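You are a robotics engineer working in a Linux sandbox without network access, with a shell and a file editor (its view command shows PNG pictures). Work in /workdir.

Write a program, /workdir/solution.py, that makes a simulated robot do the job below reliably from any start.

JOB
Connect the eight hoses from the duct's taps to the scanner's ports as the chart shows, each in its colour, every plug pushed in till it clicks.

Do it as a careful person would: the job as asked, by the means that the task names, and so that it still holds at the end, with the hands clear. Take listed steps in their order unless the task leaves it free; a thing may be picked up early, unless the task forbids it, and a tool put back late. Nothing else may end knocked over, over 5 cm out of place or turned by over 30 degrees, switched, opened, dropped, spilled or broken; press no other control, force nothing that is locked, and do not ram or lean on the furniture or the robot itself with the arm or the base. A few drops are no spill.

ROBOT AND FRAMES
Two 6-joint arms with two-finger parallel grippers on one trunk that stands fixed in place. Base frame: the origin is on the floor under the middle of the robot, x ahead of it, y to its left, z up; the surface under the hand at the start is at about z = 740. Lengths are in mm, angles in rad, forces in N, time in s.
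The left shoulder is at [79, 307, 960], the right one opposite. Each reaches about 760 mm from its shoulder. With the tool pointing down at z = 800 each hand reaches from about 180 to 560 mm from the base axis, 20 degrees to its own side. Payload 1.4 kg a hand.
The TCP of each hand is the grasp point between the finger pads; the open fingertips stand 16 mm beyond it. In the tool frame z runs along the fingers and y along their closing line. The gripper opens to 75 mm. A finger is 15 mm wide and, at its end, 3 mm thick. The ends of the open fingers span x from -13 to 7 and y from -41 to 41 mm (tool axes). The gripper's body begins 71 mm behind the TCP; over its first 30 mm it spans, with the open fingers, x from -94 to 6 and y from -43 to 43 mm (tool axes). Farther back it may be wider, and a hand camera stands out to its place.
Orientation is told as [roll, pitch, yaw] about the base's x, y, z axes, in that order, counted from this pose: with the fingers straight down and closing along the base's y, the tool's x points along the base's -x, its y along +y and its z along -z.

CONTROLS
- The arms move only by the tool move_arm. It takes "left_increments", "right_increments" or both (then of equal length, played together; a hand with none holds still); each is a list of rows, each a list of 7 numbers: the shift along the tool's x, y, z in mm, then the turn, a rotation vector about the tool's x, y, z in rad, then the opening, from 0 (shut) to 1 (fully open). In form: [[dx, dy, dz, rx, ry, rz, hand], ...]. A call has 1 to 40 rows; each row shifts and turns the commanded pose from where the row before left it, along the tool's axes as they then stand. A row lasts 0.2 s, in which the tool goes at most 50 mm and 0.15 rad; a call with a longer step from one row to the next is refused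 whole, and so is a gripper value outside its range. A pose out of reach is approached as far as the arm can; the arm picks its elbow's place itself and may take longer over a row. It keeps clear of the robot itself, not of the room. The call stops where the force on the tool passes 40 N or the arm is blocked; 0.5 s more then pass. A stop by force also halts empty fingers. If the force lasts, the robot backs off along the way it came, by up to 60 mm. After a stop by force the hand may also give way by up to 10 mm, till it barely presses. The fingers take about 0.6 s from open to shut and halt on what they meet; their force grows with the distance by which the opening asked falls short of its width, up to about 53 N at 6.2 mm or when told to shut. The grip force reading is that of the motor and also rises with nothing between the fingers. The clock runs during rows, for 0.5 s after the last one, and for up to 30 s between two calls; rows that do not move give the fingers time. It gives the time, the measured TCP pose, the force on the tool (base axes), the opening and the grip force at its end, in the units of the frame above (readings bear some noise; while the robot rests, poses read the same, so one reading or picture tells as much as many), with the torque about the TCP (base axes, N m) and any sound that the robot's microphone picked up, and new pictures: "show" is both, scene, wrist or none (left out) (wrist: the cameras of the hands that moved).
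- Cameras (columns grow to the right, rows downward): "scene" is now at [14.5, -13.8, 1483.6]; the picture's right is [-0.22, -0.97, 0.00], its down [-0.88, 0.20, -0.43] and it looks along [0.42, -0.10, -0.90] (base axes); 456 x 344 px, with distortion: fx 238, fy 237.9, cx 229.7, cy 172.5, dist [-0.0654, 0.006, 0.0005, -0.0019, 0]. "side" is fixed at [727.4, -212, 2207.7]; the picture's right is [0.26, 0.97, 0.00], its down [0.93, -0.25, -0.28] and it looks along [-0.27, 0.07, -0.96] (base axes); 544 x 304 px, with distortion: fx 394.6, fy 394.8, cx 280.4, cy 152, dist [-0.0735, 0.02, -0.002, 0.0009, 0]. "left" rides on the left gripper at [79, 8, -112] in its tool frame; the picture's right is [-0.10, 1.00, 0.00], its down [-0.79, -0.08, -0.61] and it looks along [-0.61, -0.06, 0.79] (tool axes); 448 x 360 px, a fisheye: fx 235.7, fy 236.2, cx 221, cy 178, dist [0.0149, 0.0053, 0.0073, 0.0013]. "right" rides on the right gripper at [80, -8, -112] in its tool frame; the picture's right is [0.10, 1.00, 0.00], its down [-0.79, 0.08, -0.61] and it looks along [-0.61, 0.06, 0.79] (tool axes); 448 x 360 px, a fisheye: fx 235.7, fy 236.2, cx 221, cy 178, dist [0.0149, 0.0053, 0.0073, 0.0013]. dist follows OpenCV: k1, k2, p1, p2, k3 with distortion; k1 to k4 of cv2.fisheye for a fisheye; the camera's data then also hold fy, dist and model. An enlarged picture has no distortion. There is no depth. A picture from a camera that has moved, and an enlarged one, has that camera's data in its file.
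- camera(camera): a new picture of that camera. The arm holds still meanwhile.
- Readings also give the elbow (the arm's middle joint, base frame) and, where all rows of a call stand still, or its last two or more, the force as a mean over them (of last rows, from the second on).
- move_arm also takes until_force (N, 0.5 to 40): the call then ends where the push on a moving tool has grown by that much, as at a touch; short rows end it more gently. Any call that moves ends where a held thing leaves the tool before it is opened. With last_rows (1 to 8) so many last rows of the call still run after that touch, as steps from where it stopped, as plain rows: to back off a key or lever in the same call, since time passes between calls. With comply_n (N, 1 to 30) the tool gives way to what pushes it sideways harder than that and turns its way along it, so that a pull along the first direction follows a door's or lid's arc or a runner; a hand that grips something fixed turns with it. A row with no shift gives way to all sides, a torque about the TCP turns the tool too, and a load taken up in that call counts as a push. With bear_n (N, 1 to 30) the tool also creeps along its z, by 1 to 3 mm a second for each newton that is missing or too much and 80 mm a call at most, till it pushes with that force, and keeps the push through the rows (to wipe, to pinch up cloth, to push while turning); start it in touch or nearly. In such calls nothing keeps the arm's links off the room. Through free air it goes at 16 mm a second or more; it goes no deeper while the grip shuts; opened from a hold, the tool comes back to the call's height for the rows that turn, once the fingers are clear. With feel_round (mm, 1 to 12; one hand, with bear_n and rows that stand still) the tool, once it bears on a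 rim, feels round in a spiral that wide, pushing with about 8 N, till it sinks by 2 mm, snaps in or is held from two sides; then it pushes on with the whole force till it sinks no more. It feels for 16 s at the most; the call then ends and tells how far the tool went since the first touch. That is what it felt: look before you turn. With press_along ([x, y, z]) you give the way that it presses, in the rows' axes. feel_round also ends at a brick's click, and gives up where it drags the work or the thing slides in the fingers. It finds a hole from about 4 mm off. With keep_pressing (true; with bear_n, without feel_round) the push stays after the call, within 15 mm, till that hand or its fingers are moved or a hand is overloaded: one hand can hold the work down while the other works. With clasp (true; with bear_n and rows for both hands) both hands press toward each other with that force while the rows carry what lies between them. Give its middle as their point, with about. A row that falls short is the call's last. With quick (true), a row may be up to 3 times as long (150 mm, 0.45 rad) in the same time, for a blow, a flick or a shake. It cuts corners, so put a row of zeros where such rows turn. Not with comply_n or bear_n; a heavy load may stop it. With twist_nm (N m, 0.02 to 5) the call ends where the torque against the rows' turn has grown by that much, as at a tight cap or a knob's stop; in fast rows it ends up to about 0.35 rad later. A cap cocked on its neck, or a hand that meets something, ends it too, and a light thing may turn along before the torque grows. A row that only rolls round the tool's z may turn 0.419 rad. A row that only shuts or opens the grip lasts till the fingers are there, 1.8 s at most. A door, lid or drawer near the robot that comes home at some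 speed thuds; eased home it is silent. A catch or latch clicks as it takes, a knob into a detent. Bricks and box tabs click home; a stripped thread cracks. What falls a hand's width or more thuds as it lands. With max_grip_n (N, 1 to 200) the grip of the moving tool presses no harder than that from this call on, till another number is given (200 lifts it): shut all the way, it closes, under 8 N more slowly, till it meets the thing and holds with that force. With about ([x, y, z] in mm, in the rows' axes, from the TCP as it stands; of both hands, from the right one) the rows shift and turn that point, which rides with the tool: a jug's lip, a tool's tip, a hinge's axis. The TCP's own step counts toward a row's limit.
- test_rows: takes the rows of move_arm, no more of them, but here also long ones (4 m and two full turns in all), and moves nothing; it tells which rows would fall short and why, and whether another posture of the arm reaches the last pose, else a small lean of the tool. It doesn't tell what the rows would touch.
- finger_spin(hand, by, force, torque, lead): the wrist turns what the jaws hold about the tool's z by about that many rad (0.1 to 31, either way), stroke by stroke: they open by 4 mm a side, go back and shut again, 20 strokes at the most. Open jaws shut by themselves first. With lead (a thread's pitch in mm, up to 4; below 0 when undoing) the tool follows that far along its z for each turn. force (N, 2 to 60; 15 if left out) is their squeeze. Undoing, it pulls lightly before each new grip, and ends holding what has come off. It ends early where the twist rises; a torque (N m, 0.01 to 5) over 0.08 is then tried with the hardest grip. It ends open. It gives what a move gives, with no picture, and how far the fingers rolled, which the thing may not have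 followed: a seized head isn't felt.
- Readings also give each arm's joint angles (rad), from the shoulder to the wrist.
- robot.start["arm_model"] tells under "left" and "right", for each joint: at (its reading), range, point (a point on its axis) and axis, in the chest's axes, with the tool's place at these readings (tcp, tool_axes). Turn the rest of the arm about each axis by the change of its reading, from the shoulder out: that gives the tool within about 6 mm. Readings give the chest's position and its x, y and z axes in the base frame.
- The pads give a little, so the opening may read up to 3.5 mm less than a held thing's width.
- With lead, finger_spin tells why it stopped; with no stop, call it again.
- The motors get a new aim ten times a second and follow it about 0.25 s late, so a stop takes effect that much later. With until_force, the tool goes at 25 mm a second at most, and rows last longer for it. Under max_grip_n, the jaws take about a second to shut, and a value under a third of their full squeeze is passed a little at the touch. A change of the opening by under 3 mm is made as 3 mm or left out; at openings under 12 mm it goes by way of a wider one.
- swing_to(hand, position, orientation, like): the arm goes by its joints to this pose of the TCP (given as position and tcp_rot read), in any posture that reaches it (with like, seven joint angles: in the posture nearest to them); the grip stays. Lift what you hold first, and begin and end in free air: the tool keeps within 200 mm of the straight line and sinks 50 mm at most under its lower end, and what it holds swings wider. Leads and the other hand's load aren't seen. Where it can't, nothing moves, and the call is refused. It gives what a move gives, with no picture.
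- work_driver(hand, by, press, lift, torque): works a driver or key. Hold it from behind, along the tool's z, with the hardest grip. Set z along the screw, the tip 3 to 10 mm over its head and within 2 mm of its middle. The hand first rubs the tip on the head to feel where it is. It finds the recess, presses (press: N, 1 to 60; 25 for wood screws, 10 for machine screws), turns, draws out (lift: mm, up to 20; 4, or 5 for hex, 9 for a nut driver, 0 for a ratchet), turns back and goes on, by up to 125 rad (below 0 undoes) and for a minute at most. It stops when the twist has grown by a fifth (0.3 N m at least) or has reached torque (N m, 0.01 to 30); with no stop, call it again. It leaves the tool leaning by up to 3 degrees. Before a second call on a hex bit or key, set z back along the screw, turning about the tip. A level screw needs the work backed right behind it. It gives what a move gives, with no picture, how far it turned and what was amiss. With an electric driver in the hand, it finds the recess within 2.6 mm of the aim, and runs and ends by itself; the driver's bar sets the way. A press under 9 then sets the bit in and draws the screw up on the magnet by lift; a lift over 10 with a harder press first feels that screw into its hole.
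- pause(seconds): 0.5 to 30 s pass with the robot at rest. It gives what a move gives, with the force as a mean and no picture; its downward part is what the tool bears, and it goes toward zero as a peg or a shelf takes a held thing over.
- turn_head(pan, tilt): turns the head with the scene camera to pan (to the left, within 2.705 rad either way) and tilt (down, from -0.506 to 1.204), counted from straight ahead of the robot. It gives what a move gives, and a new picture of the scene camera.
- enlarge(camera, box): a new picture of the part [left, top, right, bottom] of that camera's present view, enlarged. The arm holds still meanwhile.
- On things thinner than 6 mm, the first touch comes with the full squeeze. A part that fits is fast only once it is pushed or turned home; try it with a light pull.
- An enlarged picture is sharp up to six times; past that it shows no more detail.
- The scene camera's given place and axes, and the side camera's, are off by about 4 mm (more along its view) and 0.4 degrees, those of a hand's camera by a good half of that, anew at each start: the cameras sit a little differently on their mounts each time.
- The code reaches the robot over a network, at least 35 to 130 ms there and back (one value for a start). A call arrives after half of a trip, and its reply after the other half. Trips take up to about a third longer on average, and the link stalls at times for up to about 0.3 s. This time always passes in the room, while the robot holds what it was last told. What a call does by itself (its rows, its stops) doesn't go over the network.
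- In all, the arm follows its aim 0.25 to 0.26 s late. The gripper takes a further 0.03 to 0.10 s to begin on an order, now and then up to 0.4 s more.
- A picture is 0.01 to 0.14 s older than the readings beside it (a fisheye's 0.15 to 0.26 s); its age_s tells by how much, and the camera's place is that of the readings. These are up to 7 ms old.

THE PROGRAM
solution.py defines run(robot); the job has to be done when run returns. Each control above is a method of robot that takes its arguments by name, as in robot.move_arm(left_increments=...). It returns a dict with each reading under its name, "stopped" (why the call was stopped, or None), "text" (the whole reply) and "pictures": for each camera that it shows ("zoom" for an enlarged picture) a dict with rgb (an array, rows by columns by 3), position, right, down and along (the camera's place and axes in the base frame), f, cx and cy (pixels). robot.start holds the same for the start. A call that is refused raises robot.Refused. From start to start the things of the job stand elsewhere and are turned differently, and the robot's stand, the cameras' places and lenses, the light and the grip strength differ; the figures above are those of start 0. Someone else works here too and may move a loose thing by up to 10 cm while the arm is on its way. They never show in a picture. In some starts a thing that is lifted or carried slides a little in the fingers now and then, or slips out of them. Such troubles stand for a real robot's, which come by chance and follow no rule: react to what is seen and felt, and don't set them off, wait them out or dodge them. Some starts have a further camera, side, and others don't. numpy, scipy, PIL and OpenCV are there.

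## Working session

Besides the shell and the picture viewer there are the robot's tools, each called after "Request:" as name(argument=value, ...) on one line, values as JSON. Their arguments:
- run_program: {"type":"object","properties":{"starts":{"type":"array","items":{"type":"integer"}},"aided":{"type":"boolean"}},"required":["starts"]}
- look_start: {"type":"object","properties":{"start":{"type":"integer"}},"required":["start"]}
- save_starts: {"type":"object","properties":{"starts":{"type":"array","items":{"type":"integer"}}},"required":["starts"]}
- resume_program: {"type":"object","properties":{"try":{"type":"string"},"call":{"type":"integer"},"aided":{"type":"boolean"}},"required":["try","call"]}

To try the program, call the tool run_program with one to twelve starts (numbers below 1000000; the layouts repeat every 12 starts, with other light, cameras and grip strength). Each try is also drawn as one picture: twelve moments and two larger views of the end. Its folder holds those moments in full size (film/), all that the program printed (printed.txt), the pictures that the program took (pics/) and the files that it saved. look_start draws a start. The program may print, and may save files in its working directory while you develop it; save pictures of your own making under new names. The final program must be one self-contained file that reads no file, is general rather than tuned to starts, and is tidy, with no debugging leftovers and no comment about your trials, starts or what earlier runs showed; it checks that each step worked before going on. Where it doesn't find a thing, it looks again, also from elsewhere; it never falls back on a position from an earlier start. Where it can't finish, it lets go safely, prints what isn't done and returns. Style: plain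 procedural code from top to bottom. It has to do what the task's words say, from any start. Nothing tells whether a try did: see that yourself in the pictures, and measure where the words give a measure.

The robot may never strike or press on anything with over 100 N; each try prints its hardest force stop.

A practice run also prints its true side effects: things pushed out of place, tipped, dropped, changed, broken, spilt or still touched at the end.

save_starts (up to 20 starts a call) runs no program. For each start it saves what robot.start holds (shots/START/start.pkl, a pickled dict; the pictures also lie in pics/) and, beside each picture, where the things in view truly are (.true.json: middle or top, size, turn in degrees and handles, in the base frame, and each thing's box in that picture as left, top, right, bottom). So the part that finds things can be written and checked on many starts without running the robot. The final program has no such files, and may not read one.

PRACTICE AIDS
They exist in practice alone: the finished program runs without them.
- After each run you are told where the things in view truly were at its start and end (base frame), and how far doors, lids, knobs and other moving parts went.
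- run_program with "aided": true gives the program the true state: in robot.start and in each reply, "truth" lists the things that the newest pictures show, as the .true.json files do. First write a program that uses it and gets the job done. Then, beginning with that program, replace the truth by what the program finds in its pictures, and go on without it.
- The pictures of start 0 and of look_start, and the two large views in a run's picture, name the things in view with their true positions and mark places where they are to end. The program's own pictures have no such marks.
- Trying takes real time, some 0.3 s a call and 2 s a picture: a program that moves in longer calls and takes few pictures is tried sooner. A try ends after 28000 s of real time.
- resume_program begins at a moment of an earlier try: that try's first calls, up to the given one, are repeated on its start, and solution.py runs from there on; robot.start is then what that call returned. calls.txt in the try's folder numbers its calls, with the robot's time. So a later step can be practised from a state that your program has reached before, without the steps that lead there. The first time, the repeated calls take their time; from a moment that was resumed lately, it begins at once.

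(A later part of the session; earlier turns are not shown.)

```bash
cd /workdir && cat src/p2_motion.py src/p9_main.py src/dev.py
```

```text
# ---------------------------------------------------------------- the arms

# Joints, in this order: bearing, shoulder, elbow bend, wrist pitch, wrist yaw, roll.
LOW = np.array([-2.5, -1.53, 0.15, -1.53, -1.53, -2.05])
HIGH = np.array([2.5, 2.05, 2.81, 1.53, 1.53, 2.05])
UPPER_ARM, FOREARM, WRIST_LINK, WRIST_TO_TCP = 263.9, 252.1, 74.0, np.array([44.0, 0.0, 166.3])
STIFFNESS = np.array([80.0, 80.0, 80.0, 10.0, 10.0, 10.0])          # N m per rad
FRICTION = np.array([0.0045, 0.009, 0.008, 0.010, 0.006, 0.006])    # lead at which a joint starts to move

LINK = {}     # the robot and its newest readings
STATE = {}    # what the program has commanded and found out


class Trouble(Exception):
    """A step has failed."""


def call(control, **arguments):
    try:
        reply = getattr(LINK["robot"], control)(**arguments)
    except LINK["robot"].Refused as refusal:
        raise Trouble(f"{control} was refused: {refusal}") from None
    dev_call(control, arguments, reply)  # DEV
    if "left_position" in reply:
        LINK["readings"] = reply
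    return reply


def reading(hand, name):
    return LINK["readings"][f"{hand}_{name}"]


def pose(hand):
    """The measured place and axes of the tool."""
    axes = Rotation.from_euler("xyz", reading(hand, "tcp_rot")).as_matrix() @ np.diag([-1.0, 1.0, -1.0])
    return np.array(reading(hand, "position"), float), axes


def arm_base(hand):
    return np.array([60.0, 300.0 * SIDE[hand], 960.0])


def arm_pose(hand, q):
    """The tool's place and axes at these joint angles."""
    ahead = level(np.degrees(q[0]))
    pitch = q[1] + q[2] + q[3] + 0.24
    upper, fore, link, normal = (np.sin(a) * ahead + np.cos(a) * UP
                                 for a in (q[1], q[1] + q[2], pitch, pitch - np.pi / 2))
    z = np.cos(q[4]) * link + np.sin(q[4]) * np.array([-ahead[1], ahead[0], 0.0])
    x = -turn(-z * q[5]) @ normal
    axes = np.column_stack([x, np.cross(z, x), z])
    wrist = arm_base(hand) + 20 * ahead + UPPER_ARM * upper + FOREARM * fore + WRIST_LINK * link
    return wrist + axes @ WRIST_TO_TCP, axes


def arm_joints(hand, position, axes):
    """The joint angles for a tool pose; out of reach, the elbow comes out straight."""
    wrist = position - axes @ WRIST_TO_TCP - arm_base(hand)
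    bearing = np.arctan2(wrist[1], wrist[0])
    ahead = level(np.degrees(bearing))
    z = axes[:, 2]
    pitch = np.arctan2(z @ ahead, z[2]) % (2 * np.pi)
    out, high = wrist @ ahead - 20 - WRIST_LINK * np.sin(pitch), wrist[2] - WRIST_LINK * np.cos(pitch)
    bend = np.arccos(np.clip((out**2 + high**2 - UPPER_ARM**2 - FOREARM**2) / (2 * UPPER_ARM * FOREARM), -1, 1))
    shoulder = np.arctan2(out, high) - np.arctan2(FOREARM * np.sin(bend), UPPER_ARM + FOREARM * np.cos(bend))
    normal = np.sin(pitch) * UP - np.cos(pitch) * ahead
    yaw = np.arcsin(np.clip(z[1] * ahead[0] - z[0] * ahead[1], -1, 1))
    roll = np.arctan2(-normal @ axes[:, 1], -normal @ axes[:, 0])
    return np.array([bearing, shoulder, bend, pitch - shoulder - bend - 0.24, yaw, roll])


def joints(hand):
    return arm_joints(hand, *pose(hand))


def slack(hand, position, axes):
    """How far the nearest joint is from its limit in this pose; below zero it is out of reach."""
    q = arm_joints(hand, position, axes)
    return min((q - LOW).min(), (HIGH - q).min())


def jacobian(hand, q, point):
    """How a point that rides with the tool moves, in mm per rad of each joint (3 by 6)."""
    position, axes = arm_pose(hand, q)
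    local = axes.T @ (point - position)
    return np.column_stack([(placed(arm_pose(hand, q + d), local) - point) / 1e-4 for d in np.eye(6) * 1e-4])


def rows_between(hand, before, after, count):
    """So many rows of move_arm that lead the commanded joints from one aim to the next."""
    poses = [arm_pose(hand, q) for q in np.linspace(before, after, count + 1)]
    return [[*map(float, r0.T @ (p1 - p0)), *map(float, turn_vector(r0.T @ r1)), STATE["opening"][hand]]
            for (p0, r0), (p1, r1) in zip(poses, poses[1:])]


def play(aims, **options):
    """Leads the commanded joints of one or both hands through lists of aims, one row each if they are near."""
    rows = {hand: [] for hand in aims}
    longest = np.array([44, 0.135]) * (3 if options.get("quick") else 1)
    for k in range(len(next(iter(aims.values())))):
        for count in itertools.count(1):
            steps = {hand: rows_between(hand, ([STATE["aim"][hand]] + aims[hand])[k], aims[hand][k], count) for hand in aims}
            if (np.linalg.norm(np.array(list(steps.values()))[..., :6].reshape(-1, 2, 3), axis=2) <= longest).all():
                break
        rows = {hand: rows[hand] + steps[hand] for hand in aims}
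    for first in range(0, len(next(iter(rows.values()))), 40):
        reply = call("move_arm", **{f"{hand}_increments": rows[hand][first:first + 40] for hand in aims}, **options)
        if reply["stopped"]:
            STATE["aim"] = {hand: joints(hand) for hand in SIDE}
            return reply
        if "out of reach" in reply["text"]:
            STATE["aim"].update({hand: joints(hand) + STATE["sag"][hand] for hand in aims})
            return {**reply, "stopped": "out of reach"}
    STATE["aim"].update({hand: aims[hand][-1] for hand in aims})
    return reply


def move(goals, speed=170.0, **options):
    """Moves hands straight to their goals (place, axes), each joint's command leading by its friction and sag."""
    if any(slack(hand, *goal) < min(0, slack(hand, *pose(hand))) for hand, goal in goals.items()):
        raise Trouble("a place is out of reach")
    starts = {hand: pose(hand) for hand in goals}
    turns = {hand: turn_vector(starts[hand][1].T @ goals[hand][1]) for hand in goals}
    length = max(max(np.linalg.norm(goals[hand][0] - starts[hand][0]), 300 * np.linalg.norm(turns[hand]))
                 for hand in goals)
    shares = np.linspace(0, 1, int(length / (0.2 * speed)) + 2)
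    aims, begins, ways = {}, {}, {}
    for hand, (position, axes) in starts.items():
        path = np.array([arm_joints(hand, position + s * (goals[hand][0] - position), axes @ turn(s * turns[hand]))
                         for s in shares])
        if (path[1:] < LOW).any() or (path[1:] > HIGH).any() or abs(np.diff(path, axis=0)).max() > 0.5:
            path = np.linspace(path[0], path[-1], len(shares))
        way = np.clip(np.diff(path, axis=0) / 0.001, -1, 1)
        aims[hand] = list(np.clip(path[1:] + STATE["sag"][hand] + way * FRICTION, LOW, HIGH))
        aims[hand] += aims[hand][-1:] * 2
        begins[hand], ways[hand] = path[0], way[-1]
    reply = play(aims, **options)
    for hand in goals:
        if not reply["stopped"]:
            note_sag(hand, begins[hand], ways[hand])
        dev_move(hand, goals[hand])  # DEV
    return reply


def note_sag(hand, before, way):
    """Learns from a move by how much the joints rest off their command, friction aside."""
    q = joints(hand)
    lag = STATE["aim"][hand] - q
    sag = STATE["sag"][hand]
    moved = (abs(q - before) > 0.003) & (abs(way) == 1)
    sag = np.where(moved, sag + 0.7 * (lag - way * FRICTION - sag), np.clip(sag, lag - FRICTION, lag + FRICTION))
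    STATE["sag"][hand] = np.clip(sag, -0.03, 0.03)


def grip(hand, opening):
    """Sets the fingers' opening (mm) and returns the width that they come to."""
    STATE["opening"][hand] = opening / 75
    play({hand: [STATE["aim"][hand]]})
    return reading(hand, "grip_width")


def arm_bearing(hand, position):
    """The bearing (degrees) of a place from the arm's base."""
    away = position - arm_base(hand)
    return np.degrees(np.arctan2(away[1], away[0]))


def in_line(hand, position, tilt, roll=0.0):
    """A pose in which the tool leans away from the arm's base by tilt and is rolled clockwise by roll (degrees)."""
    position = np.array(position, float)
    return position, tool_axes(arm_bearing(hand, position), tilt) @ turn(UP * np.radians(roll))


def shifted(hand, way):
    """The present pose, shifted as far along this way as the arm reaches."""
    position, axes = pose(hand)
    shares = [share for share in np.linspace(0, 1, 21) if slack(hand, position + share * way, axes) > 0.05]
    return position + max(shares, default=0.0) * way, axes


def rise(hand, height):
    """The pose straight above the present one, as near to this height as the arm reaches."""
    return shifted(hand, UP * max(height - pose(hand)[0][2], 0))


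def park(*hands):
    """Takes hands up and out to their sides, out of the head camera's view, and gives them a known command."""
    homes = {hand: in_line(hand, (190, 560 * SIDE[hand], 1020), 15) for hand in hands}
    homes = {hand: home for hand, home in homes.items() if np.linalg.norm(home[0] - pose(hand)[0]) > 20}
    lifts = {hand: rise(hand, 1010) for hand in homes if pose(hand)[0][2] < 980}
    for goals in (lifts, homes):
        if goals:
            move(goals, 220)
    for hand, (position, axes) in homes.items():
        angles = Rotation.from_matrix(axes @ np.diag([-1.0, 1.0, -1.0])).as_euler("xyz")
        call("swing_to", hand=hand, position=position.tolist(), orientation=angles.tolist())
        STATE["aim"][hand] = arm_joints(hand, position, axes)
        STATE["sag"][hand] = np.zeros(6)
        log("  parked", hand, np.round(1000 * (STATE["aim"][hand] - joints(hand))))  # DEV


# ---------------------------------------------------------------- taking pictures

def turn_head(pan, tilt):
    STATE["head"] = call("turn_head", pan=float(pan), tilt=float(tilt))["pictures"]["scene"]
    return balanced("scene", STATE["head"])


def balanced(camera, pic):
    """A picture without its camera's colour cast and mounting error."""
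    shift = pose(camera)[1] @ STATE["mount error"][camera] if camera in SIDE else 0.0
    return {**pic, "rgb": pic["rgb"] * STATE["gains"][camera], "position": np.array(pic["position"], float) + shift}


def hand_camera(hand):
    """The hand camera's data where the hand now is, without a picture."""
    position, axes = pose(hand)
    lens, place, mount = STATE["mount"][hand]
    right, down, along = (axes @ mount).T
    return {**lens, "position": position + axes @ (place + STATE["mount error"][hand]),
            "right": right, "down": down, "along": along}


def close_up(camera, points, margin=0.0):
    """An enlarged picture that holds these points with a margin (mm) round them."""
    view = STATE["head"] if camera == "scene" else hand_camera(camera)
    full = np.array(view["rgb"].shape[1::-1], float)
    shape = full / full[0] if camera == "scene" else np.ones(2)
    points = np.reshape(points, (-1, 1, 3)) + margin * np.r_[camera_axes(view).T[:2], -camera_axes(view).T[:2]]
    pixels = np.clip(project(view, points.reshape(-1, 3)), 0, full)
    size = shape * min(max(full[0] / 6, *(np.ptp(pixels, axis=0) / shape)), (full / shape).min())
    corner = np.clip((pixels.min(0) + pixels.max(0) - size) / 2, 0, full - size)
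    reply = call("enlarge", camera=camera, box=[int(v) for v in (*corner, *(corner + size))])
    return balanced(camera, reply["pictures"]["zoom"])


def note_cast(camera, pic):
    """Takes the light parts of a picture, which are mostly table, for grey."""
    pixels = pic["rgb"].reshape(-1, 3).astype(np.float32)
    light = pixels[(pixels.sum(1) >= np.percentile(pixels.sum(1), 50)) & (pixels.max(1) < 250)]
    grey = np.median(light / light.mean(1, keepdims=True), axis=0) if len(light) > 100 else np.ones(3)
    STATE["gains"][camera] = STATE["gains"][camera] / np.clip(grey, 0.8, 1.2).astype(np.float32)


def calibrate(hand):
    """Finds where a hand's camera truly sits from its view of the open fingertips against the table."""
    tool, tip = pose(hand), np.array([5.0, 39.5, 16.0])
    pic = close_up(hand, placed(tool, [tip, tip * (1, -1, 1)]), 19)
    note_cast(hand, pic)
    wedge = np.ones((70, 70), np.float32)
    cv2.fillPoly(wedge, [np.array([[45, 15], [53, 17], [62, 57], [61, 70], [3, 70], [39, 18]])], 0)
    window = tip + grid((-15, 15, -15, 15), 0.2, 0)[..., :2] @ [[-0.82, 0, -0.57], [0, -1, 0]] + (-4, 2, -3)
    across, sums = [], []
    for side in ((1, 1, 1), (1, -1, 1)):
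        bright = sample(pic["rgb"].max(axis=2), project(pic, placed(tool, window * side)))
        dark = np.percentile(bright[bright > 0], 12)
        cell, score = peak(cv2.matchTemplate(np.clip(bright, dark, 1.5 * dark + 20), blur(wedge, 1.5),
                                             cv2.TM_CCOEFF_NORMED))
        if score < 0.6:
            return False
        seen = placed(tool, sample(window, (cell[::-1] + (45, 15))[None, None])[0, 0] * side)
        ray = tool[1].T @ unit(seen - pic["position"])
        across.append(np.eye(3) - np.outer(ray, ray))
        sums.append(across[-1] @ (tip * side))
    error = np.linalg.solve(sum(across), sum(sums)) - STATE["mount"][hand][1]
    log("mount", hand, error, STATE["gains"][hand])  # DEV
    if np.linalg.norm(error) < 10:
        STATE["mount error"][hand] = error
    return np.linalg.norm(error) < 10


def begin(robot):
    """Takes the robot over and calibrates its cameras."""
    LINK.update(robot=robot, readings=robot.start)
    STATE.update({"aim": {}, "sag": {}, "opening": {}, "mount": {}, "mount error": {}, "held": {},
                  "gains": {camera: np.ones(3, np.float32) for camera in ("scene", *SIDE)},
                  "hole offset": {hand: 8 * UP for hand in SIDE}, "free spot": {hand: (420, 60) for hand in SIDE},
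                  "done": [], "in seal": [], "clicked": set(), "failed at": []})
    note_cast("scene", robot.start["pictures"]["scene"])
    for hand in SIDE:
        position, axes = pose(hand)
        pic = robot.start["pictures"][hand]
        STATE["aim"][hand] = joints(hand)
        STATE["sag"][hand] = np.zeros(6)
        STATE["opening"][hand] = 1.0
        STATE["mount"][hand] = (pic, axes.T @ (pic["position"] - position), axes.T @ camera_axes(pic))
        STATE["mount error"][hand] = np.zeros(3)
    hands = list(SIDE)
    for x, y in ((340, 430), (300, 480), (380, 400)):
        if hands:
            move({hand: in_line(hand, (x, y * SIDE[hand], 950), 0) for hand in hands})
        hands = [hand for hand in hands if not calibrate(hand)]

# ---------------------------------------------------------------- the job

def side_by_side(near, height):
    """Carries both plugs, pins down, to in front of the robot; the near hand's is the farther out."""
    carry({hand: upright(hand, -50 * SIDE[hand], np.array([430 if hand == near else 370, 95 * SIDE[hand], height]))
           for hand in SIDE})


def secure(near, colour):
    """Gets both plugs of one hose into the two hands, each in a grip that can push it home."""
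    for _ in range(9):
        holding = [hand for hand in SIDE if holds(hand)]
        if not holding:
            pick_up(near, colour)
        elif len(holding) == 1:
            take_hanging(OTHER[holding[0]], colour)
        else:
            side_by_side(near, 1020)
            for hand in SIDE:
                inspect(hand, colour)
            worst = max(SIDE, key=grip_fault)
            log("faults", [round(grip_fault(hand), 2) for hand in SIDE])  # DEV
            if grip_fault(worst) <= 1:
                return
            hand_back(worst)
    raise Trouble("the plugs do not sit well in the fingers")


def start_both(near, holes, colour):
    """Puts both plugs of a hose into their holes so far that they stand by themselves; returns the holes' frames.

    Both pins are entered before either is pushed, so that a failure is easily undone.
    """
    secure(near, colour)
    dev_checkpoint()  # DEV
    for heights in ((130, 170), (55, 55)):
        carry({hand: hover(hand, name, height) for (hand, name), height in zip(holes.items(), heights)})
    frames = {hand: enter(hand, name, colour) for hand, name in holes.items()}
    for hand, name in holes.items():
        frames[hand] = start_in(hand, name, colour, frames[hand])
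        STATE["in seal"].append(hand)
    STATE["in seal"].clear()
    return frames


def recover(near, colour, keep):
    """After a failed step: frees the hands, except that one which holds a plug may keep it."""
    holding = [hand for hand in (near, OTHER[near]) if holds(hand)]
    while STATE["in seal"]:
        if STATE["in seal"][-1] in holding:
            pull_out(STATE["in seal"][-1])
        STATE["in seal"].pop()
    aloft = holding or [hand for hand in (near, OTHER[near]) if grips(hand) and pose(hand)[0][2] > TABLE + 45][:1]
    for hand in SIDE:
        if hand not in aloft and STATE["opening"][hand] == 0:
            relax(hand, opening=40)
    move({hand: rise(hand, 1040 if aloft else 900) for hand in SIDE}, 100)
    if len(aloft) == 2:
        aloft.sort(key=grip_fault)
        side_by_side(near, 1020)
        hand_back(aloft[1])
    if aloft:
        park(OTHER[aloft[0]])
        if not (holding and keep):
            lay_down(aloft[0])


def connect(tap, port, colour):
    """Tries to connect one hose, beginning anew when a step fails; ends with both hands free."""
    near = "left" if TAPS[tap][1] > 0 else "right"
    holes = {near: tap, OTHER[near]: port}
    for attempt in range(14):
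        try:
            if attempt:
                recover(near, colour, keep=attempt % 3 and attempt < 11)
            if attempt < 11:
                log("======", (tap, port, colour)); dev_checkpoint()  # DEV
                frames = start_both(near, holes, colour)
                break
            return
        except Trouble as trouble:
            log("TROUBLE", trouble)  # DEV
            print(f"{colour} hose from {tap} to {port}: {trouble}")
    else:
        return
    STATE["done"].append((tap, port, colour))
    for hand, name in holes.items():
        seat(hand, name, colour, frames[hand])
        let_go(hand)
        move({hand: rise(hand, 980)})
        if hand == near:
            move({hand: shifted(hand, 150 * level(90 * SIDE[hand]))})


def run(robot):
    if not dev_restore(robot):  # DEV
        begin(robot)
        park(*SIDE)
        STATE["chart"] = sorted(study_rig(), key=lambda row: (row[2] != "red", abs(TAPS[row[0]][1])))
    for row in STATE["chart"]:
        if row not in STATE["done"]:
            connect(*row)
    park(*SIDE)
    print(len(STATE["done"]), "done", len(STATE["clicked"]), "clicked")
    turn_head(0, 0.95); dev_image("end", overlay(close_up("scene", placed(STATE["frame"]["scanner"], np.r_[SCANNER, DUCT]), 20)))
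import pickle, time, base64, zlib
np.set_printoptions(precision=2, suppress=True, linewidth=200)
_OUT = open("out.txt", "w"); _LOG = []; _N = [0]
def log(*a):
    print('%4d %6.1f' % (_N[0], LINK["readings"]["t"]), *[round(float(x), 3) if isinstance(x, (float, np.floating)) else x for x in a], file=_OUT, flush=True)
def dev_call(c, kw, r):
    _N[0] += 1
    extra = [l for l in r['text'].split('\n') if not l.startswith(('t:', 'left_', 'right_', 'chest', 'head', 'left joints', 'right joints', 'stops so far'))]
    if c not in ('enlarge', 'camera', 'turn_head') and extra: log('  !!', c, str(extra)[:260])
    if 'truth' in r: LINK['truth'] = r['truth']
def dev_move(h, goal):
    p, R = pose(h); e = p - goal[0]
    if VERBOSE > 1 or np.linalg.norm(e) > 9: log('  move', h[0], np.round(goal[0]), 'err', e.round(1), np.degrees(turn_vector(R @ goal[1].T)).round(1), 'sag', np.round(1000 * STATE['sag'][h]).astype(int), 'F', reading(h, 'force'))
def dev_keep(name, *data):
    pickle.dump(data, open('%s_%04d.pkl' % (name, _N[0]), 'wb'))
def dev_image(name, im):
    cv2.imwrite('%04d_%s.jpg' % (_N[0], name), np.ascontiguousarray(np.clip(im, 0, 255).astype(np.uint8)[..., ::-1]))
def dev_checkpoint():
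    open('state_%04d.bin' % _N[0], 'wb').write(zlib.compress(pickle.dumps(STATE))); log('checkpoint')
def dev_restore(robot):
    if RESUME is None: return False
    LINK.update(robot=robot, readings=robot.start); STATE.update(pickle.loads(zlib.decompress(base64.b64decode(RESUME[1])))); _N[0] = RESUME[0]
    for k, v in {'free spot': {h: (420, 60) for h in SIDE}, 'in seal': [], 'clicked': set()}.items(): STATE.setdefault(k, v)
    return True
def true_plugs():
    out = []
    for t in LINK.get('truth', []):
        if 'plug' in t['name']:
            a, b = np.radians(t['yaw'] + 90), np.radians(t['tilt']); d = np.array([np.cos(a) * np.sin(b), np.sin(a) * np.sin(b), -np.cos(b)])
            out.append((np.array(t['centre'], float) - 2.75 * d, d))
    return out
VERBOSE = False
RESUME = None
def dev_plug(kind, hand, pic, plug, misfit, quality):
    p, R = pose(hand); a = R.T @ plug[1][:, 0]; m = R.T @ (plug[0] - p); z = plug[1].T @ R[:, 1]
    txt = 'pin %.1f y %.1f dep %.1f th %.1f side %.1f roll %.0f mis %.2f q %.2f' % (m @ PIN_WAY, m[1], m @ SIGHT, np.degrees(np.arctan2(a[0], a[2])), np.degrees(a[1]), (np.degrees(np.arctan2(z[2], z[1])) + 30) % 60 - 30, misfit, quality)
    log(kind, hand[0], plug[0].round(0), txt, 'w', reading(hand, 'grip_width')); dev_image(kind, overlay(pic, [plug], text='%d %s' % (_N[0], kind)))
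def dev_choices(hand, pic, choices):
    best = {}
    for c in sorted(choices, key=lambda c: c[0]): best.setdefault(id(c[1]), c)
    log('choices', ' '.join('(%.0f %.0f b%.0f s%d o%d: %.1f)' % (*c[1][0][:2], np.degrees(np.arctan2(c[1][1][1, 0], c[1][1][0, 0])) % 360, c[2], c[3], c[0]) for c in best.values())); dev_image('table', overlay(pic, [c[1] for c in best.values()])[::-1, ::-1])
def dev_pinch(view, middle, heading, tilt, cost):
    im = overlay(view); u = project(view, [middle + 16 * level(heading + 90), middle - 16 * level(heading + 90), middle, middle + 25 * level(heading)]).astype(int)
    cv2.line(im, tuple(u[0]), tuple(u[1]), (0, 160, 0), 2); cv2.line(im, tuple(u[2]), tuple(u[3]), (0, 0, 0), 1)
    log('hose at', middle.round(), heading, tilt, cost); dev_image('table', im[::-1, ::-1])
def overlay(pic, plugs=(), hole=None, name=None, text=''):
    im = np.clip(pic['rgb'], 0, 255).astype(np.uint8); im = np.ascontiguousarray((255 * (im / 255.) ** 0.7).astype(np.uint8))
    for pl in plugs:
        for part in (BODY, COLLAR, PIN, CONE):
            u = project(pic, placed(pl, part)).astype(np.float32)
            cv2.polylines(im, [np.clip(cv2.convexHull(u) * 16, -1e6, 1e6).astype(np.int32)], True, (0, 255, 0), 1, cv2.LINE_8, 4)
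    if hole is not None:
        for n in PLATES[plate_of(name)][0]:
            u = project(pic, placed(hole, prism([(0, 4.1)], 16)[:, [1, 2, 0]] + HOLES[n] - HOLES[name]))
            if abs(u).max() < 2000: cv2.polylines(im, [(u * 16).astype(np.int32)], True, (255, 255, 0), 1, cv2.LINE_8, 4)
    cv2.putText(im, text, (4, im.shape[0] - 6), 0, 0.6, (255, 0, 255), 2)
    return im
def dev_hole(kind, hand, name, pic, hole, score):
    (a, l, h), _ = landing(hand, hole); e = hole_frame(name); v = unit((hole[0] - pic['position']) * (1, 1, 0)); d = plug_tip(hand) - hole[0]
    pin = hole[1].T @ held_plug(hand)[1][:, 0]; m = STATE['held'][hand]
    log(kind, hand[0], name, 's %.2f' % score, 'ahead %.1f left %.1f h %.1f' % (a, l, h), 'view %.1f %.1f' % (d @ v, d @ np.cross(UP, v)), 'lean %.1f' % np.degrees(np.arccos(-pin[2])),
        *(('off', (hole[0] - e[0]).round(1), np.degrees(turn_vector(hole[1] @ e[1].T)).round(1)) if kind == 'find' else ('held', placed(m, TIP).round(1))))
    if VERBOSE: dev_keep(kind, {**pic, 'rgb': np.clip(pic['rgb'], 0, 255).astype(np.uint8)}, held_plug(hand), hole, name, hand)
    dev_image(kind, overlay(pic, [held_plug(hand)], hole, name, '%d %s %s' % (_N[0], kind, name)))
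def dev_try(hand, name, hole):
    (a, l, h), _ = landing(hand, hole); v = unit((hole[0] - hand_camera(hand)['position']) * (1, 1, 0)); b = np.degrees(joints(hand)[0])
    STATE['try'] = 'ahead %.1f left %.1f h %.1f skew %.0f cam %.0f' % (a, l, h, np.degrees(np.arctan2(v[1], v[0])) - b, (hand_camera(hand)['position'] - hole[0])[2]); log('TRY', hand[0], name, STATE['try'])
```

```bash
cd /workdir && cat src/p7_table.py
```

```text
# ---------------------------------------------------------------- hoses on the table

def box(x, y, z):
    return np.array(list(itertools.product(x, y, z)), float)


def arches():
    """Boxes, in the rig's frame, round the hoses that are already connected."""
    return [box((-12, 180), (min(TAPS[tap][1], PORTS[port][1]) - 12, max(TAPS[tap][1], PORTS[port][1]) + 12), (40, 195))
            for tap, port, _ in STATE["done"]]


SCANNER, DUCT = box((-48, 20), (-180, 180), (0, 42)), box((120, 200), (-238, 238), (0, 110))
CHART = box((265, 420), (-222, 222), (0, 350))
CAMERA = box((67, 95), (-20, 20), (-128, -100))
FINGERTIP = np.array([-1.0, 0.0, 16.0])


def gripper(opening):
    """Points on the wedge-shaped fingers and on the gripper's body, in the tool's frame."""
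    fingers = [box((back, 5), (-opening / 2 - thick, opening / 2 + thick), (z,))
               for back, thick, z in ((-8, 3, 16), (-30, 10, -8), (-52, 17, -31), (-92, 26, -55))]
    return np.vstack([*fingers, box((-94, -45, 6), (-43, 0, 43), (-80,)), box((-74, -14), (-30, 30), (-120, -170))])


def reaches(hand, position, axes, room=0.08):
    """Whether the hand gets to a pose with room to spare in its joints, clear of the robot's platform."""
    points = placed((position, axes), np.vstack([gripper(20), STATE["mount"][hand][1]]))
    points[-1, 0] -= 27
    on_platform = (points[:, 0] < 165) & (abs(points[:, 1]) < 450) & (points[:, 2] < 915)
    return slack(hand, position, axes) >= room and not on_platform.any()


def clears_rig(position, axes, margin):
    """Whether the open hand can come straight down to a pose and stay so far (mm) from the rig."""
    origin, rig_axes = STATE["frame"]["scanner"]
    local = (placed((position, axes), np.vstack([gripper(36), CAMERA])) - origin) @ rig_axes
    local = np.vstack([local, local + 35 * UP, local + 70 * UP])
    return not any(((local > solid.min(0) - margin) & (local < solid.max(0) + margin)).all(axis=1).any()
                   for solid in (SCANNER, DUCT, CHART, *arches()))


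def is_free(hand, position, axes):
    """Whether the hand can come down to a pose, even if that turns out to lie a little farther off."""
    farther = position + 12 * level(arm_bearing(hand, position))
    return (reaches(hand, position, axes) and clears_rig(position, axes, 6)
            and all(reaches(hand, farther + height * UP, axes, 0.02) for height in (0, 70)))


def beside_rig(hand, distance, x=0.0, z=LYING):
    """The place that lies so far to a hand's side of the rig's middle, x beyond the port row and at height z."""
    return placed(STATE["frame"]["scanner"], (x, SIDE[hand] * distance, 0)) * (1, 1, 0) + z * UP


def top_view(rgb, eye, bounds, colour):
    """A picture of these bounds of the table, one pixel to the mm, with its share of a hose colour outside the rig."""
    view = {"rgb": rgb, "share": colour_share(rgb, colour, 1), "position": eye, "right": (0, 1, 0), "down": (1, 0, 0),
            "along": (0, 0, -1), "f": eye[2] - LYING, "cx": eye[1] - bounds[2], "cy": eye[0] - bounds[0]}
    for solid in (box((132, 184), (-199, 199), (70, 110)), CHART, *arches()) if eye[2] > 1300 else ():
        outline = cv2.convexHull(project(view, placed(STATE["frame"]["scanner"], solid)).astype(np.int32))
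        cv2.fillConvexPoly(view["share"], outline, 0)
    return view


def on_table(view, pixel):
    return view["position"] + (pixel[1] - view["cy"], pixel[0] - view["cx"], -view["f"])


def survey(hand, colour):
    """The head camera's view of the table on a hand's side of the rig."""
    bounds = (150, 790, *np.sort(np.round([beside_rig(hand, 110)[1], beside_rig(hand, 640)[1]])))
    eye = turn_head(np.arctan2(np.mean(bounds[2:]), 400), 0.95)["position"]
    return top_view(head_view(grid(bounds, 1, LYING), 2, 2), eye, bounds, colour)


def failures_near(point):
    return sum(np.linalg.norm(point[:2] - place[:2]) < 30 for place in STATE["failed at"])


def grasp_pose(plug, skew, lean):
    """The tool pose that takes a lying plug, leaning (degrees) toward its pin."""
    axes = tool_axes(np.degrees(np.arctan2(-plug[1][1, 0], -plug[1][0, 0])) + skew, -lean)
    return plug[0] - axes @ TABLE_GRIP, axes


def best_plug(hand, view):
    """The easiest way to take a lying plug, as (cost, plug, skew of the hand, opening); None if none can be taken."""
    thick = cv2.morphologyEx(view["share"], cv2.MORPH_OPEN, disc(9))
    choices = []
    for (plug, misfit), skew in itertools.product(lying_plugs(view, [3, 3, 0.01, 0.01, 0.01, 15]), (0, -6, 6, -12, 12)):
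        if is_free(hand, *grasp_pose(plug, skew, 35)):
            behind = placed((plug[0], turn(UP * np.radians(skew)) @ plug[1]), grid((-130, -30, -45, 45), 1, 0))
            under_hand = sample(thick, project(view, behind)).sum() / 330
            cost = 3 * under_hand + 8 * misfit + (skew / 12)**2 + 2.5 * failures_near(plug[0])
            for opening in (33, 27):
                lane = grid((-24, 12, 11, opening / 2 + 10), 1, -4)
                beside = sample(view["share"], project(view, placed(plug, np.vstack([lane, lane * (1, -1, 1)])))).sum() / 37
                choices.append((cost + beside + (33 - opening) / 12, plug, skew, opening))
    dev_choices(hand, view, choices)  # DEV
    return min(choices, key=lambda choice: choice[0], default=None)


def come_over(hand, tool, height):
    """Brings the open hand to this height over a pose on the table, from above."""
    lifts = [lift for lift in (60, 30, 0) if not lift or slack(hand, tool[0] + UP * (height + lift), tool[1]) > 0.03]
    carry({hand: (tool[0] + UP * (height + lifts[0]), tool[1])})
    carry({hand: (tool[0] + UP * height, tool[1])}, 120)


def find_lying(hand, colour, expected, reach):
    """A lying plug as the hand's camera sees it, within reach (mm) of where it is expected."""
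    pic = close_up(hand, expected[0], reach + 24)
    found = [(np.linalg.norm((plug[0] - expected[0])[:2]), plug)
             for plug, _ in lying_plugs(coloured(pic, colour, expected[0]), [4, 4, 5, 4, 4, 15])
             if angle_between(plug[1][:, 0], expected[1][:, 0]) < 30]
    distance, plug = min(found, key=lambda item: item[0], default=(np.inf, None))
    if distance > reach:
        raise Trouble("the plug is not where it was seen")
    quality = 0  # DEV
    if reach < 20:
        plug, quality = sharpened(pic, plug)
    dev_plug("lying", hand, pic, plug, 0, quality)  # DEV
    return plug


def touch_down(hand, tool):
    """Lowers a hand slowly to a pose at which it may meet the table; the lag of its joints then says nothing of their sag."""
    sag = STATE["sag"][hand]
    move({hand: tool}, 45)
    STATE["sag"][hand] = sag


def pick_plug(hand, colour, plug, skew, opening):
    """Takes a lying plug, looking at it again on the way down. If the hand comes to rest on something, it leans less."""
    STATE["opening"][hand] = 50 / 75
    come_over(hand, grasp_pose(plug, skew, 35), 70)
    plug = find_lying(hand, colour, plug, 34)
    STATE["opening"][hand] = opening / 75
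    lean, correction = 35, np.zeros(3)
    for tries in range(5):
        position, axes = grasp_pose(plug, skew, lean)
        if not clears_rig(position, axes, -5):
            raise Trouble("the plug lies too near the rig")
        carry({hand: (position + correction + 20 * UP, axes)}, 100)
        if tries:
            touch_down(hand, (position + correction, axes))
        plug = find_lying(hand, colour, plug, 16)
        off, pin = pose(hand)[1].T @ (plug[0] - pose(hand)[0]) - TABLE_GRIP, pose(hand)[1].T @ plug[1][:, 0]
        if abs(off @ PIN_WAY) < 3.3 + 0.3 * tries and abs(off[1]) < opening / 2 - 8 and off @ SIGHT < 3.2 + 0.4 * tries:
            if close_on(hand, plug):
                return
            raise Trouble("the fingers did not close on the plug")
        if tries:
            correction += 0.7 * (position - pose(hand)[0]) * (1, 1, 0)
            lean = max(lean - 3 * (off @ SIGHT > 3.5), 28)
        else:
            lean = np.clip(np.degrees(np.arctan2(pin[0], pin[2])) - 20, 28, 39)
        while lean > 33 and not reaches(hand, *grasp_pose(plug, skew, lean), 0.04):
            lean -= 1
    raise Trouble("the fingers do not get down to the plug")


def hose_pieces(view):
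    """Short straight pieces of hose in a view of the table: how crowded each is, its middle and its bearing."""
    scores = []
    for bearing in range(0, 180, 15):
        along, across, _ = abs(np.moveaxis(grid((-28, 28, -28, 28), 1, 0) @ turn(UP * np.radians(bearing)), -1, 0))
        line, lanes = (along < 9) & (across < 1.8), (along < 12) & (across > 7) & (across < 22)
        scores.append(cv2.filter2D(view["share"], -1, line / line.sum() - 3 * lanes / lanes.sum()))
    score, bearings = np.max(scores, axis=0), 15 * np.argmax(scores, axis=0)
    pieces = []
    for row, column in sorted(np.argwhere(score > 0.4), key=lambda cell: -score[tuple(cell)]):
        middle = on_table(view, (column, row))
        if all(np.linalg.norm(middle - piece[1]) > 9 for piece in pieces):
            pieces.append((1 - score[row, column], middle, bearings[row, column]))
    return pieces


def best_pinch(hand, view):
    """The best way to take a hose itself, close behind a plug: its cost, the place, the tool's axes and the way to the plug."""
    plugs = [on_table(view, pixel) for pixel, _ in lumps(view["share"], 5.5)]
    choices = []
    for (crowding, middle, bearing), turned in itertools.product(hose_pieces(view), (0, 180)):
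        way = level(bearing + turned)
        from_plug = min([abs(np.linalg.norm(plug - middle) - 85) / 35 + angle_between(plug - middle, way) / 20
                         for plug in plugs] + [4])
        cost = 3 * crowding + from_plug + 2 * failures_near(middle)
        for back, skew, tilt in itertools.product((0, 180), (0, -15, 15, -30, 30), (10, -10, 25, 38)):
            choices.append((cost + (skew / 25)**2 + abs(tilt - 10) / 30, middle, bearing + turned + back + skew, tilt, way))
    for cost, middle, heading, tilt, way in sorted(choices, key=lambda choice: choice[0]):
        axes = tool_axes(heading, tilt)
        if is_free(hand, middle - 14 * UP - axes @ FINGERTIP, axes):
            dev_pinch(view, middle, heading, tilt, cost)  # DEV
            return cost, middle, axes, way
    return None


def pinch_hose(hand, colour, middle, axes):
    """Takes a hose itself, with the fingertips resting lightly on the table."""
    STATE["opening"][hand] = 30 / 75
    come_over(hand, (middle - axes @ FINGERTIP, axes), 45)
    bounds = np.round(np.repeat(middle[:2], 2)) + (-50, 50, -50, 50)
    pic = close_up(hand, middle, 55)
    view = top_view(sample(pic["rgb"], project(pic, grid(bounds, 1, LYING))), pic["position"], bounds, colour)
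    pieces = [piece[1] for piece in hose_pieces(view) if abs(level(piece[2]) @ axes[:, 1]) < 0.75]
    if not pieces or min(np.linalg.norm(piece - middle) for piece in pieces) > 25:
        raise Trouble("the hose is not where it was seen")
    middle = min(pieces, key=lambda piece: np.linalg.norm(piece - middle))
    carry({hand: (middle + 8 * UP - axes @ FINGERTIP, axes)}, 80)
    touch_down(hand, (middle - 20 * UP - axes @ FINGERTIP, axes))
    grip(hand, 0)
    log("pinched", reading(hand, "grip_width"), placed(pose(hand), FINGERTIP) - middle)  # DEV
    carry({hand: rise(hand, pose(hand)[0][2] + 40)}, 100)
    if not grips(hand):
        raise Trouble("the fingers did not close on the hose")


def joined_to(view, middle):
    """The coloured patch in a view of the table to which a point belongs."""
    labels = cv2.connectedComponents((view["share"] > 0.5).astype(np.uint8))[1]
    label = labels[tuple(np.round(project(view, middle)).astype(int)[::-1])]
    return ((labels == label) & (labels > 0)).astype(np.float32)


def bend_side(view, middle, way):
    """1 if the hose that is taken here bends round to the left of the way to its plug, else -1."""
    behind = grid((-100, -10, -50, 50), 1, 0)
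    seen = sample(joined_to(view, middle), project(view, placed((middle, plug_axes(way, UP)), behind)))
    return 1 if (seen * behind[..., 1]).sum() > 0 else -1


def crosswise(hand, place, plug_ahead):
    """A pose at this place that holds a pinched hose square to the arm, the plug beside the fingers pointing inward."""
    sign = -1 if plug_ahead else 1
    poses = [(place, tool_axes(arm_bearing(hand, place) + sign * SIDE[hand] * turned, sign * tilt))
             for turned in (88, 70, 50) for tilt in (10, 25, 0, 40)]
    return next((tool for tool in poses if reaches(hand, *tool)), in_line(hand, place, 55))


def lay_down(hand, plug_ahead=False, bend=0):
    """Lays the hose that a hand holds beside the rig, going sideways as it does so in order to spread the two ends.

    A hose that is still low down is first drawn out from the rig.
    """
    STATE["held"].pop(hand, None)
    distance, x = STATE["free spot"][hand]
    aside = SIDE[hand] * bend
    first = beside_rig(hand, distance, x, 850) if pose(hand)[0][2] < 850 else beside_rig(hand, 350, x, 1220)
    for place in (first, beside_rig(hand, distance - 40, x + 90 * aside, 990), beside_rig(hand, distance, x - 30 * aside, 778)):
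        move({hand: crosswise(hand, place, plug_ahead)}, 140)
    grip(hand, 45)
    move({hand: rise(hand, 900)})


def free_spot(hand, view, middle):
    """Where the hose that is taken here is best laid down again: how far to the side, and how far beyond the port row."""
    own = joined_to(view, middle)
    others = view["share"] * (1 - own * (own.sum() < 3000))

    def cost(spot):
        place, plug = beside_rig(hand, *spot), beside_rig(hand, spot[0] - 90, spot[1])
        covered = [sample(others, project(view, area)).sum()
                   for area in (place + grid((-75, 75, -110, 110), 1, 0), plug + grid((-60, 60, -45, 45), 1, 0))]
        return covered[0] + 2 * covered[1] + 4 * np.linalg.norm((plug - (380, 300 * SIDE[hand], 0))[:2])
    return min(itertools.product((385, 420, 455), range(20, 201, 20)), key=cost)


def pick_up(near, colour):
    """Picks a hose of this colour up by a plug or, if no plug lies well, lays a hose anew."""
    park(*SIDE)
    for hand in (near, OTHER[near]):
        view = survey(hand, colour)
        plug = best_plug(hand, view)
        pinch = best_pinch(hand, view) if plug is None or plug[0] > 5 else None
        if pinch is not None and (plug is None or pinch[0] + 4 < plug[0]):
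            _, middle, axes, way = pinch
            STATE["failed at"].append(middle)
            STATE["free spot"][hand] = free_spot(hand, view, middle)
            log("spot", STATE["free spot"][hand], bend_side(view, middle, way))  # DEV
            pinch_hose(hand, colour, middle, axes)
            lay_down(hand, way @ axes[:, 0] < 0, bend_side(view, middle, way))
            return
        if plug is not None:
            STATE["failed at"].append(plug[1][0])
            STATE["free spot"][hand] = free_spot(hand, view, plug[1][0])
            pick_plug(hand, colour, *plug[1:])
            carry({hand: rise(hand, pose(hand)[0][2] + 110)}, 100)
            inspect(hand, colour)
            STATE["failed at"].clear()
            return
    raise Trouble(f"no {colour} hose can be taken")
```

```bash
cd /workdir && cat src/p8_insert.py
```

```text
# ---------------------------------------------------------------- pushing plugs home

def plug_tip(hand):
    return placed(held_plug(hand), TIP)


def upright(hand, heading, tip, normal=UP):
    """The tool pose that puts the held plug's tip at this place, its pin against normal and the hand toward heading."""
    held = STATE["held"][hand]
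    axes = plug_axes(-normal, level(heading)) @ plug_axes(held[1][:, 0], SIGHT).T
    return tip - axes @ placed(held, TIP), axes


def expected_hole(hand, name):
    """Where a hand will find a hole by its own readings, which differ from the head camera's."""
    place, axes = hole_frame(name)
    return place + STATE["hole offset"][hand], axes


def pushing(hand, q, force):
    """How far the commands have to lead these joint angles for the held plug's tip to push with this force (N)."""
    tip = placed(arm_pose(hand, q), placed(STATE["held"][hand], TIP))
    return jacobian(hand, q, tip).T @ force / 1000 / STIFFNESS


def pressing(hand, q, normal, force):
    """The lead that presses the pin into its hole with this force; None if there is no room for it.

    The push slants forward, and outward if need be, as the command of the soft arm has to stay clear of the robot.
    """
    forward = arm_pose(hand, q)[1][:, 2] * (1, 1, 0)
    for extra in (0, 0.06, 0.12, 0.18):
        lead = pushing(hand, q, force * ((0.37 + 0.75 * extra) * forward + 0.7 * extra * level(0) - normal))
        if all(reaches(hand, *arm_pose(hand, q + share * lead), 0.02) for share in (0.5, 1)):
            return lead
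    return None


def best_heading(hand, name, place):
    """The heading (degrees) nearest to the arm's own in which a hand stays clear of the hoses and has room to press."""
    inward = -SIDE[hand]
    wanted = inward * arm_bearing(hand, place)
    if name in TAPS:
        hoses = [(tap, port) for tap, port, _ in STATE["chart"] if -inward * (TAPS[name] - TAPS[tap])[1] >= 0]
        beyond = max(-inward * (0.45 * TAPS[tap] + 0.55 * PORTS[port] - TAPS[name])[1] for tap, port in hoses)
        wanted = max(wanted, np.degrees(np.arctan2(beyond + 72, 92)))
    else:
        wanted = np.clip(wanted, 10, 42)
    for force, widest in ((34, 80 if name in TAPS else 50), (15, 80), (0, 80)):
        for heading in sorted(range(0, widest + 1, 2), key=lambda heading: abs(heading - wanted)):
            low, high = (upright(hand, inward * heading, place + UP * height) for height in (-8, 60))
            if reaches(hand, *low) and reaches(hand, *high) and pressing(hand, arm_joints(hand, *low), UP, force) is not None:
                return inward * heading
    raise Trouble(f"hole {name} is out of reach")


def hover(hand, name, height):
    """The pose with the held plug's tip at this height over a hole, or as near to that as the arm reaches."""
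    place = expected_hole(hand, name)[0]
    position, axes = upright(hand, best_heading(hand, name, place), place + UP * height)
    nearer = [position - back * level(arm_bearing(hand, position)) for back in range(0, 100, 10)]
    return next((place for place in nearer if slack(hand, place, axes) > 0.1), position), axes


def find_hole(hand, name):
    """The frame of a hole as the camera of the hand above it sees it."""
    expected = expected_hole(hand, name)
    pic = close_up(hand, expected[0], 85)
    fits = [fit_hole(pic, name, frame, held_plug(hand), [8, 8, 8, 5, 5, 5], (2.5, 1.2))
            for frame in search_hole(pic, name, expected)[:3]]
    hole, score = max(fits, key=lambda fit: fit[1])
    dev_hole("find", hand, name, pic, hole, score)  # DEV
    if score < 0.6:
        raise Trouble(f"hole {name} is not in view")
    STATE["hole offset"][hand] = hole[0] - hole_frame(name)[0]
    return hole


def watch_hole(hand, name, colour, hole):
    """Measures anew how the plug sits in the fingers and where the hole is; None if the hole doesn't show.

    From low down the plate's distance can't be judged, so there it is taken from the arm's readings.
    """
    pic = close_up(hand, [hole[0], placed(held_plug(hand), -0.4 * TIP)], 30)
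    inspect(hand, colour, pic)
    spread = [3, 3, 2, 1, 1, 1] if (pic["position"] - hole[0]) @ hole[1][:, 2] > 42 else [3, 3, 0.01, 0.4, 0.4, 0.1]
    seen, score = fit_hole(pic, name, hole, held_plug(hand), spread, (2.5, 1.2, 0.6))
    dev_hole("watch", hand, name, pic, seen, score)  # DEV
    return seen if score > 0.45 else None


def landing(hand, hole):
    """How far ahead and left of the hole the tip lands if the shoulder lowers it, and its height over the plate.

    Also gives how each of the three changes with the joints (mm per rad).
    """
    q, tip, normal = joints(hand), plug_tip(hand), hole[1][:, 2]
    left = level(np.degrees(q[0]) + 90)
    rates = jacobian(hand, q, tip)
    ahead = unit(np.cross(left, normal))
    ways = np.array([ahead - normal * (ahead @ rates[:, 1]) / (normal @ rates[:, 1]), np.cross(normal, ahead), normal])
    return ways @ (tip - hole[0]), ways @ rates


def depth_in(hand, hole):
    """How deep the pin is in the hole, from where the camera's line of sight to the hole passes the pin."""
    eye, (middle, axes) = hand_camera(hand)["position"], held_plug(hand)
    return TIP[0] - np.linalg.lstsq(np.column_stack([axes[:, 0], eye - hole[0]]), eye - middle, rcond=None)[0][0]


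def nudge(hand, joint, change):
    """Turns one joint a little while the others stay where their friction holds them."""
    before, way = joints(hand), np.eye(6)[joint] * np.sign(change)
    aim = np.where(way, before + change + STATE["sag"][hand] + way * FRICTION, STATE["aim"][hand])
    play({hand: [aim, aim]})
    note_sag(hand, before, way)
    log("  nudge", joint, round(1000 * change, 1), "got", np.round(1000 * (joints(hand) - before), 1))  # DEV


def planar_steps(hand):
    """The joint steps that take the tip 1 mm forward, 1 mm down, or pitch the hand about it by 1 degree."""
    q = joints(hand)
    rates = jacobian(hand, q, plug_tip(hand))[:, 1:4]
    return np.pad(np.linalg.inv([level(np.degrees(q[0])) @ rates, -rates[2], np.degrees([1, 1, 1])]).T, ((0, 0), (1, 2)))


def line_up(hand, name, colour, heading, hole, short, aside):
    """Brings the tip just over the plate, about so many mm short and left of the hole; None if it fails."""
    for tries in range(12):
        (ahead, left, height), rates = landing(hand, hole)
        normal = hole[1][:, 2]
        lean = angle_between(held_plug(hand)[1][:, 0], -normal)
        if tries > 4 and height > 12:
            raise Trouble("the hand is held back")
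        if not (tries and -4.5 < ahead + short < 1.5 and abs(left) < 5 and 2.5 < height < 10 and lean < 2.5):
            goal = hole[0] + normal * (6.5 if tries else 20) - short * level(np.degrees(joints(hand)[0]))
            carry({hand: upright(hand, heading, goal, normal)}, 60)
        elif abs(left - aside) > 0.6 + 0.07 * tries:
            nudge(hand, 4, (aside - left) / rates[1, 4])
        else:
            return hole
        hole = watch_hole(hand, name, colour, hole)
        if hole is None:
            break
    return None


def slide_in(hand, hole, beyond):
    """Sets the tip down and slides it forward under a light load till it drops or is beyond mm past the hole."""
    (_, _, height), rates = landing(hand, hole)
    forward = planar_steps(hand)[0]
    load = pushing(hand, joints(hand), -2 * hole[1][:, 2])
    start = STATE["aim"][hand].copy()
    start[1] = joints(hand)[1] + STATE["sag"][hand][1] + FRICTION[1] - height / rates[2, 1]
    play({hand: [start, start, start + 0.6 * load, start + load]})
    for way in np.arange(2, 19, 1.5):
        ahead, _, height = landing(hand, hole)[0]
        log("   slide", way, landing(hand, hole)[0].round(1))  # DEV
        if height < -3.2 or ahead > beyond:
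            break
        play({hand: [start + load + forward * way]})
    rest = joints(hand) + STATE["sag"][hand]
    play({hand: [rest + share * load for share in (1.5, 2.5, 2.5, 1.2, 1.2)]})


def is_in(hand, hole):
    """Whether the pin is in the hole's mouth at least."""
    _, left, height = landing(hand, hole)[0]
    return depth_in(hand, hole) > 2.3 and height < -1.8 and abs(left) < 3


def enter(hand, name, colour):
    """Puts the held plug's pin into a hole as far as it slides freely; returns the hole's frame."""
    sag = STATE["sag"][hand]
    for short, aside, beyond in ((0, 0, 2), (1.5, 0, 4), (1, 1.2, 3), (1, -1.2, 3), (4, 0, 6), (2, 2.2, 4), (2, -2.2, 4)):
        inspect(hand, colour)
        if grip_fault(hand) > 1.15:
            raise Trouble("the plug has shifted in the fingers")
        hole = find_hole(hand, name)
        hole = line_up(hand, name, colour, best_heading(hand, name, hole[0]), hole, short, aside)
        if hole is not None:
            dev_try(hand, name, hole)  # DEV
            slide_in(hand, hole, beyond)
            hole = watch_hole(hand, name, colour, hole)
            log("ENTER", hand, name, aside, hole and depth_in(hand, hole), hole and is_in(hand, hole))  # DEV
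        if hole is not None and is_in(hand, hole):
            return hole
        STATE["sag"][hand] = sag
        carry({hand: rise(hand, pose(hand)[0][2] + 50)}, 60)
    raise Trouble(f"the pin does not find hole {name}")


def press(hand, name, normal, force):
    """Pushes the pin along its hole, rocking it a little, with as much of this force (N) as there is room for.

    Notes a click, and returns the force.
    """
    rest = joints(hand) + STATE["sag"][hand]
    for force in range(force, 0, -2):
        lead = pressing(hand, rest, normal, force)
        if lead is not None:
            rock = 2.5 * planar_steps(hand)[2]
            leads = [lead / 2, lead, lead + rock, lead - rock, lead + rock, lead - rock, lead / 2, lead / 30, lead / 30]
            log("  press", force)  # DEV
            if "snap" in play({hand: [np.clip(rest + lead, LOW, HIGH) for lead in leads]}, quick=True)["text"]:
                STATE["clicked"].add(name)
            return force
    return 0


def start_in(hand, name, colour, hole):
    """Pushes an entered pin through the hole's seal, entering it anew if it only stood on the rim; returns the hole's frame."""
    for tries in range(3):
        if tries:
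            carry({hand: rise(hand, pose(hand)[0][2] + 50)}, 60)
            hole = enter(hand, name, colour)
        for force in (14, 20):
            press(hand, name, hole[1][:, 2], force)
            hole = watch_hole(hand, name, colour, hole) or hole
            log("SEAL", hand, name, force, depth_in(hand, hole))  # DEV
            if name in STATE["clicked"] or depth_in(hand, hole) > 5.5:
                return hole
            if depth_in(hand, hole) < 2.3:
                break
    raise Trouble(f"the pin does not go into hole {name}")


def pull_out(hand):
    """Draws a pin that is not yet home straight out of its hole."""
    rest, height = joints(hand) + STATE["sag"][hand], plug_tip(hand)[2]
    for force in (6, 10, 14, 18, 24, 30):
        lead = pushing(hand, rest, -force * held_plug(hand)[1][:, 0])
        play({hand: [np.clip(rest + lead, LOW, HIGH)]}, quick=True)
        log("  pull", force, plug_tip(hand)[2] - height)  # DEV
        if plug_tip(hand)[2] > height + 12:
            return


def relax(hand, opening):
    """Opens the fingers (mm), with the arm pushing no longer."""
    STATE["held"].pop(hand, None)
    STATE["opening"][hand] = opening / 75
    play({hand: [joints(hand) + STATE["sag"][hand]] * 3})
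    STATE["aim"][hand] = joints(hand) + STATE["sag"][hand]


def grip_steeply(hand, colour, plug, facing):
    """Takes a plug that stands in its hole anew, from higher up, where the wrist can push harder."""
    relax(hand, opening=29)
    for _ in range(4):
        axes = plug_axes(plug[1][:, 0], facing) @ plug_axes(STEEP_WAY, SIGHT).T
        move({hand: (plug[0] - axes @ STEEP_GRIP, axes)}, 70)
        pic = close_up(hand, placed(plug, [0.7 * TIP, -0.8 * TIP]), 14)
        plug, misfit = fit_plug(coloured(pic, colour, plug[0]), [plug], [5, 5, 3, 0.1, 1, 1])
        plug, quality = sharpened(pic, plug)
        dev_plug("standing", hand, pic, plug, misfit, quality)  # DEV
        off = abs(pose(hand)[1].T @ (plug[0] - pose(hand)[0]) - STEEP_GRIP)
        if misfit > 0.4 or (off < (2.5, 3, 3)).all():
            break
    if misfit > 0.4 or (off > 6).any() or not close_on(hand, plug):
        raise Trouble("the fingers do not get round the plug in its hole")
    inspect(hand, colour)


def seat(hand, name, colour, hole):
    """Pushes a plug that stands in its hole till it clicks, first as it is held and then, if need be, in a steeper grip."""
    depth, facing = 7.5, unit(pose(hand)[1][:, 2] * (1, 1, 0))
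    for rounds, forces in enumerate([(28, 34, 40), (32, 38, 44, 50)] + [(38, 44, 50, 50)] * 3):
        try:
            if rounds and name not in STATE["clicked"]:
                axes = plug_axes(-hole[1][:, 2], facing)
                grip_steeply(hand, colour, (hole[0] - axes @ (TIP - (depth, 0, 0)), axes), facing)
                hole = placed(held_plug(hand), TIP - (depth, 0, 0)), hole[1]
            for force in forces:
                if name in STATE["clicked"] or not holds(hand):
                    break
                pushed = press(hand, name, hole[1][:, 2], force)
                if name not in STATE["clicked"]:
                    hole = watch_hole(hand, name, colour, hole) or hole
                    depth = depth_in(hand, hole)
                    log("  depth", depth)  # DEV
                    if depth > 12.1:
                        STATE["clicked"].add(name)
                        log("NOTE no click heard")  # DEV
                    elif not rounds and (pushed < force or grip_fault(hand) > 1.3):
                        break
                if name in STATE["clicked"]: log("SEAT", hand, name, "%d%s" % (pushed, "s" * rounds))  # DEV
        except Trouble as trouble:
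            log("TROUBLE", trouble)  # DEV
            print(f"hole {name}: {trouble}")
            let_go(hand)


def let_go(hand):
    """Opens the fingers round their plug and draws them back."""
    relax(hand, opening=26)
    position, axes = pose(hand)
    ways = [UP * 20 - back * axes @ SIGHT for back in (36, 24, 12)]
    move({hand: shifted(hand, next((way for way in ways if reaches(hand, position + way, axes, 0.02)), UP * 20))}, 100)
```

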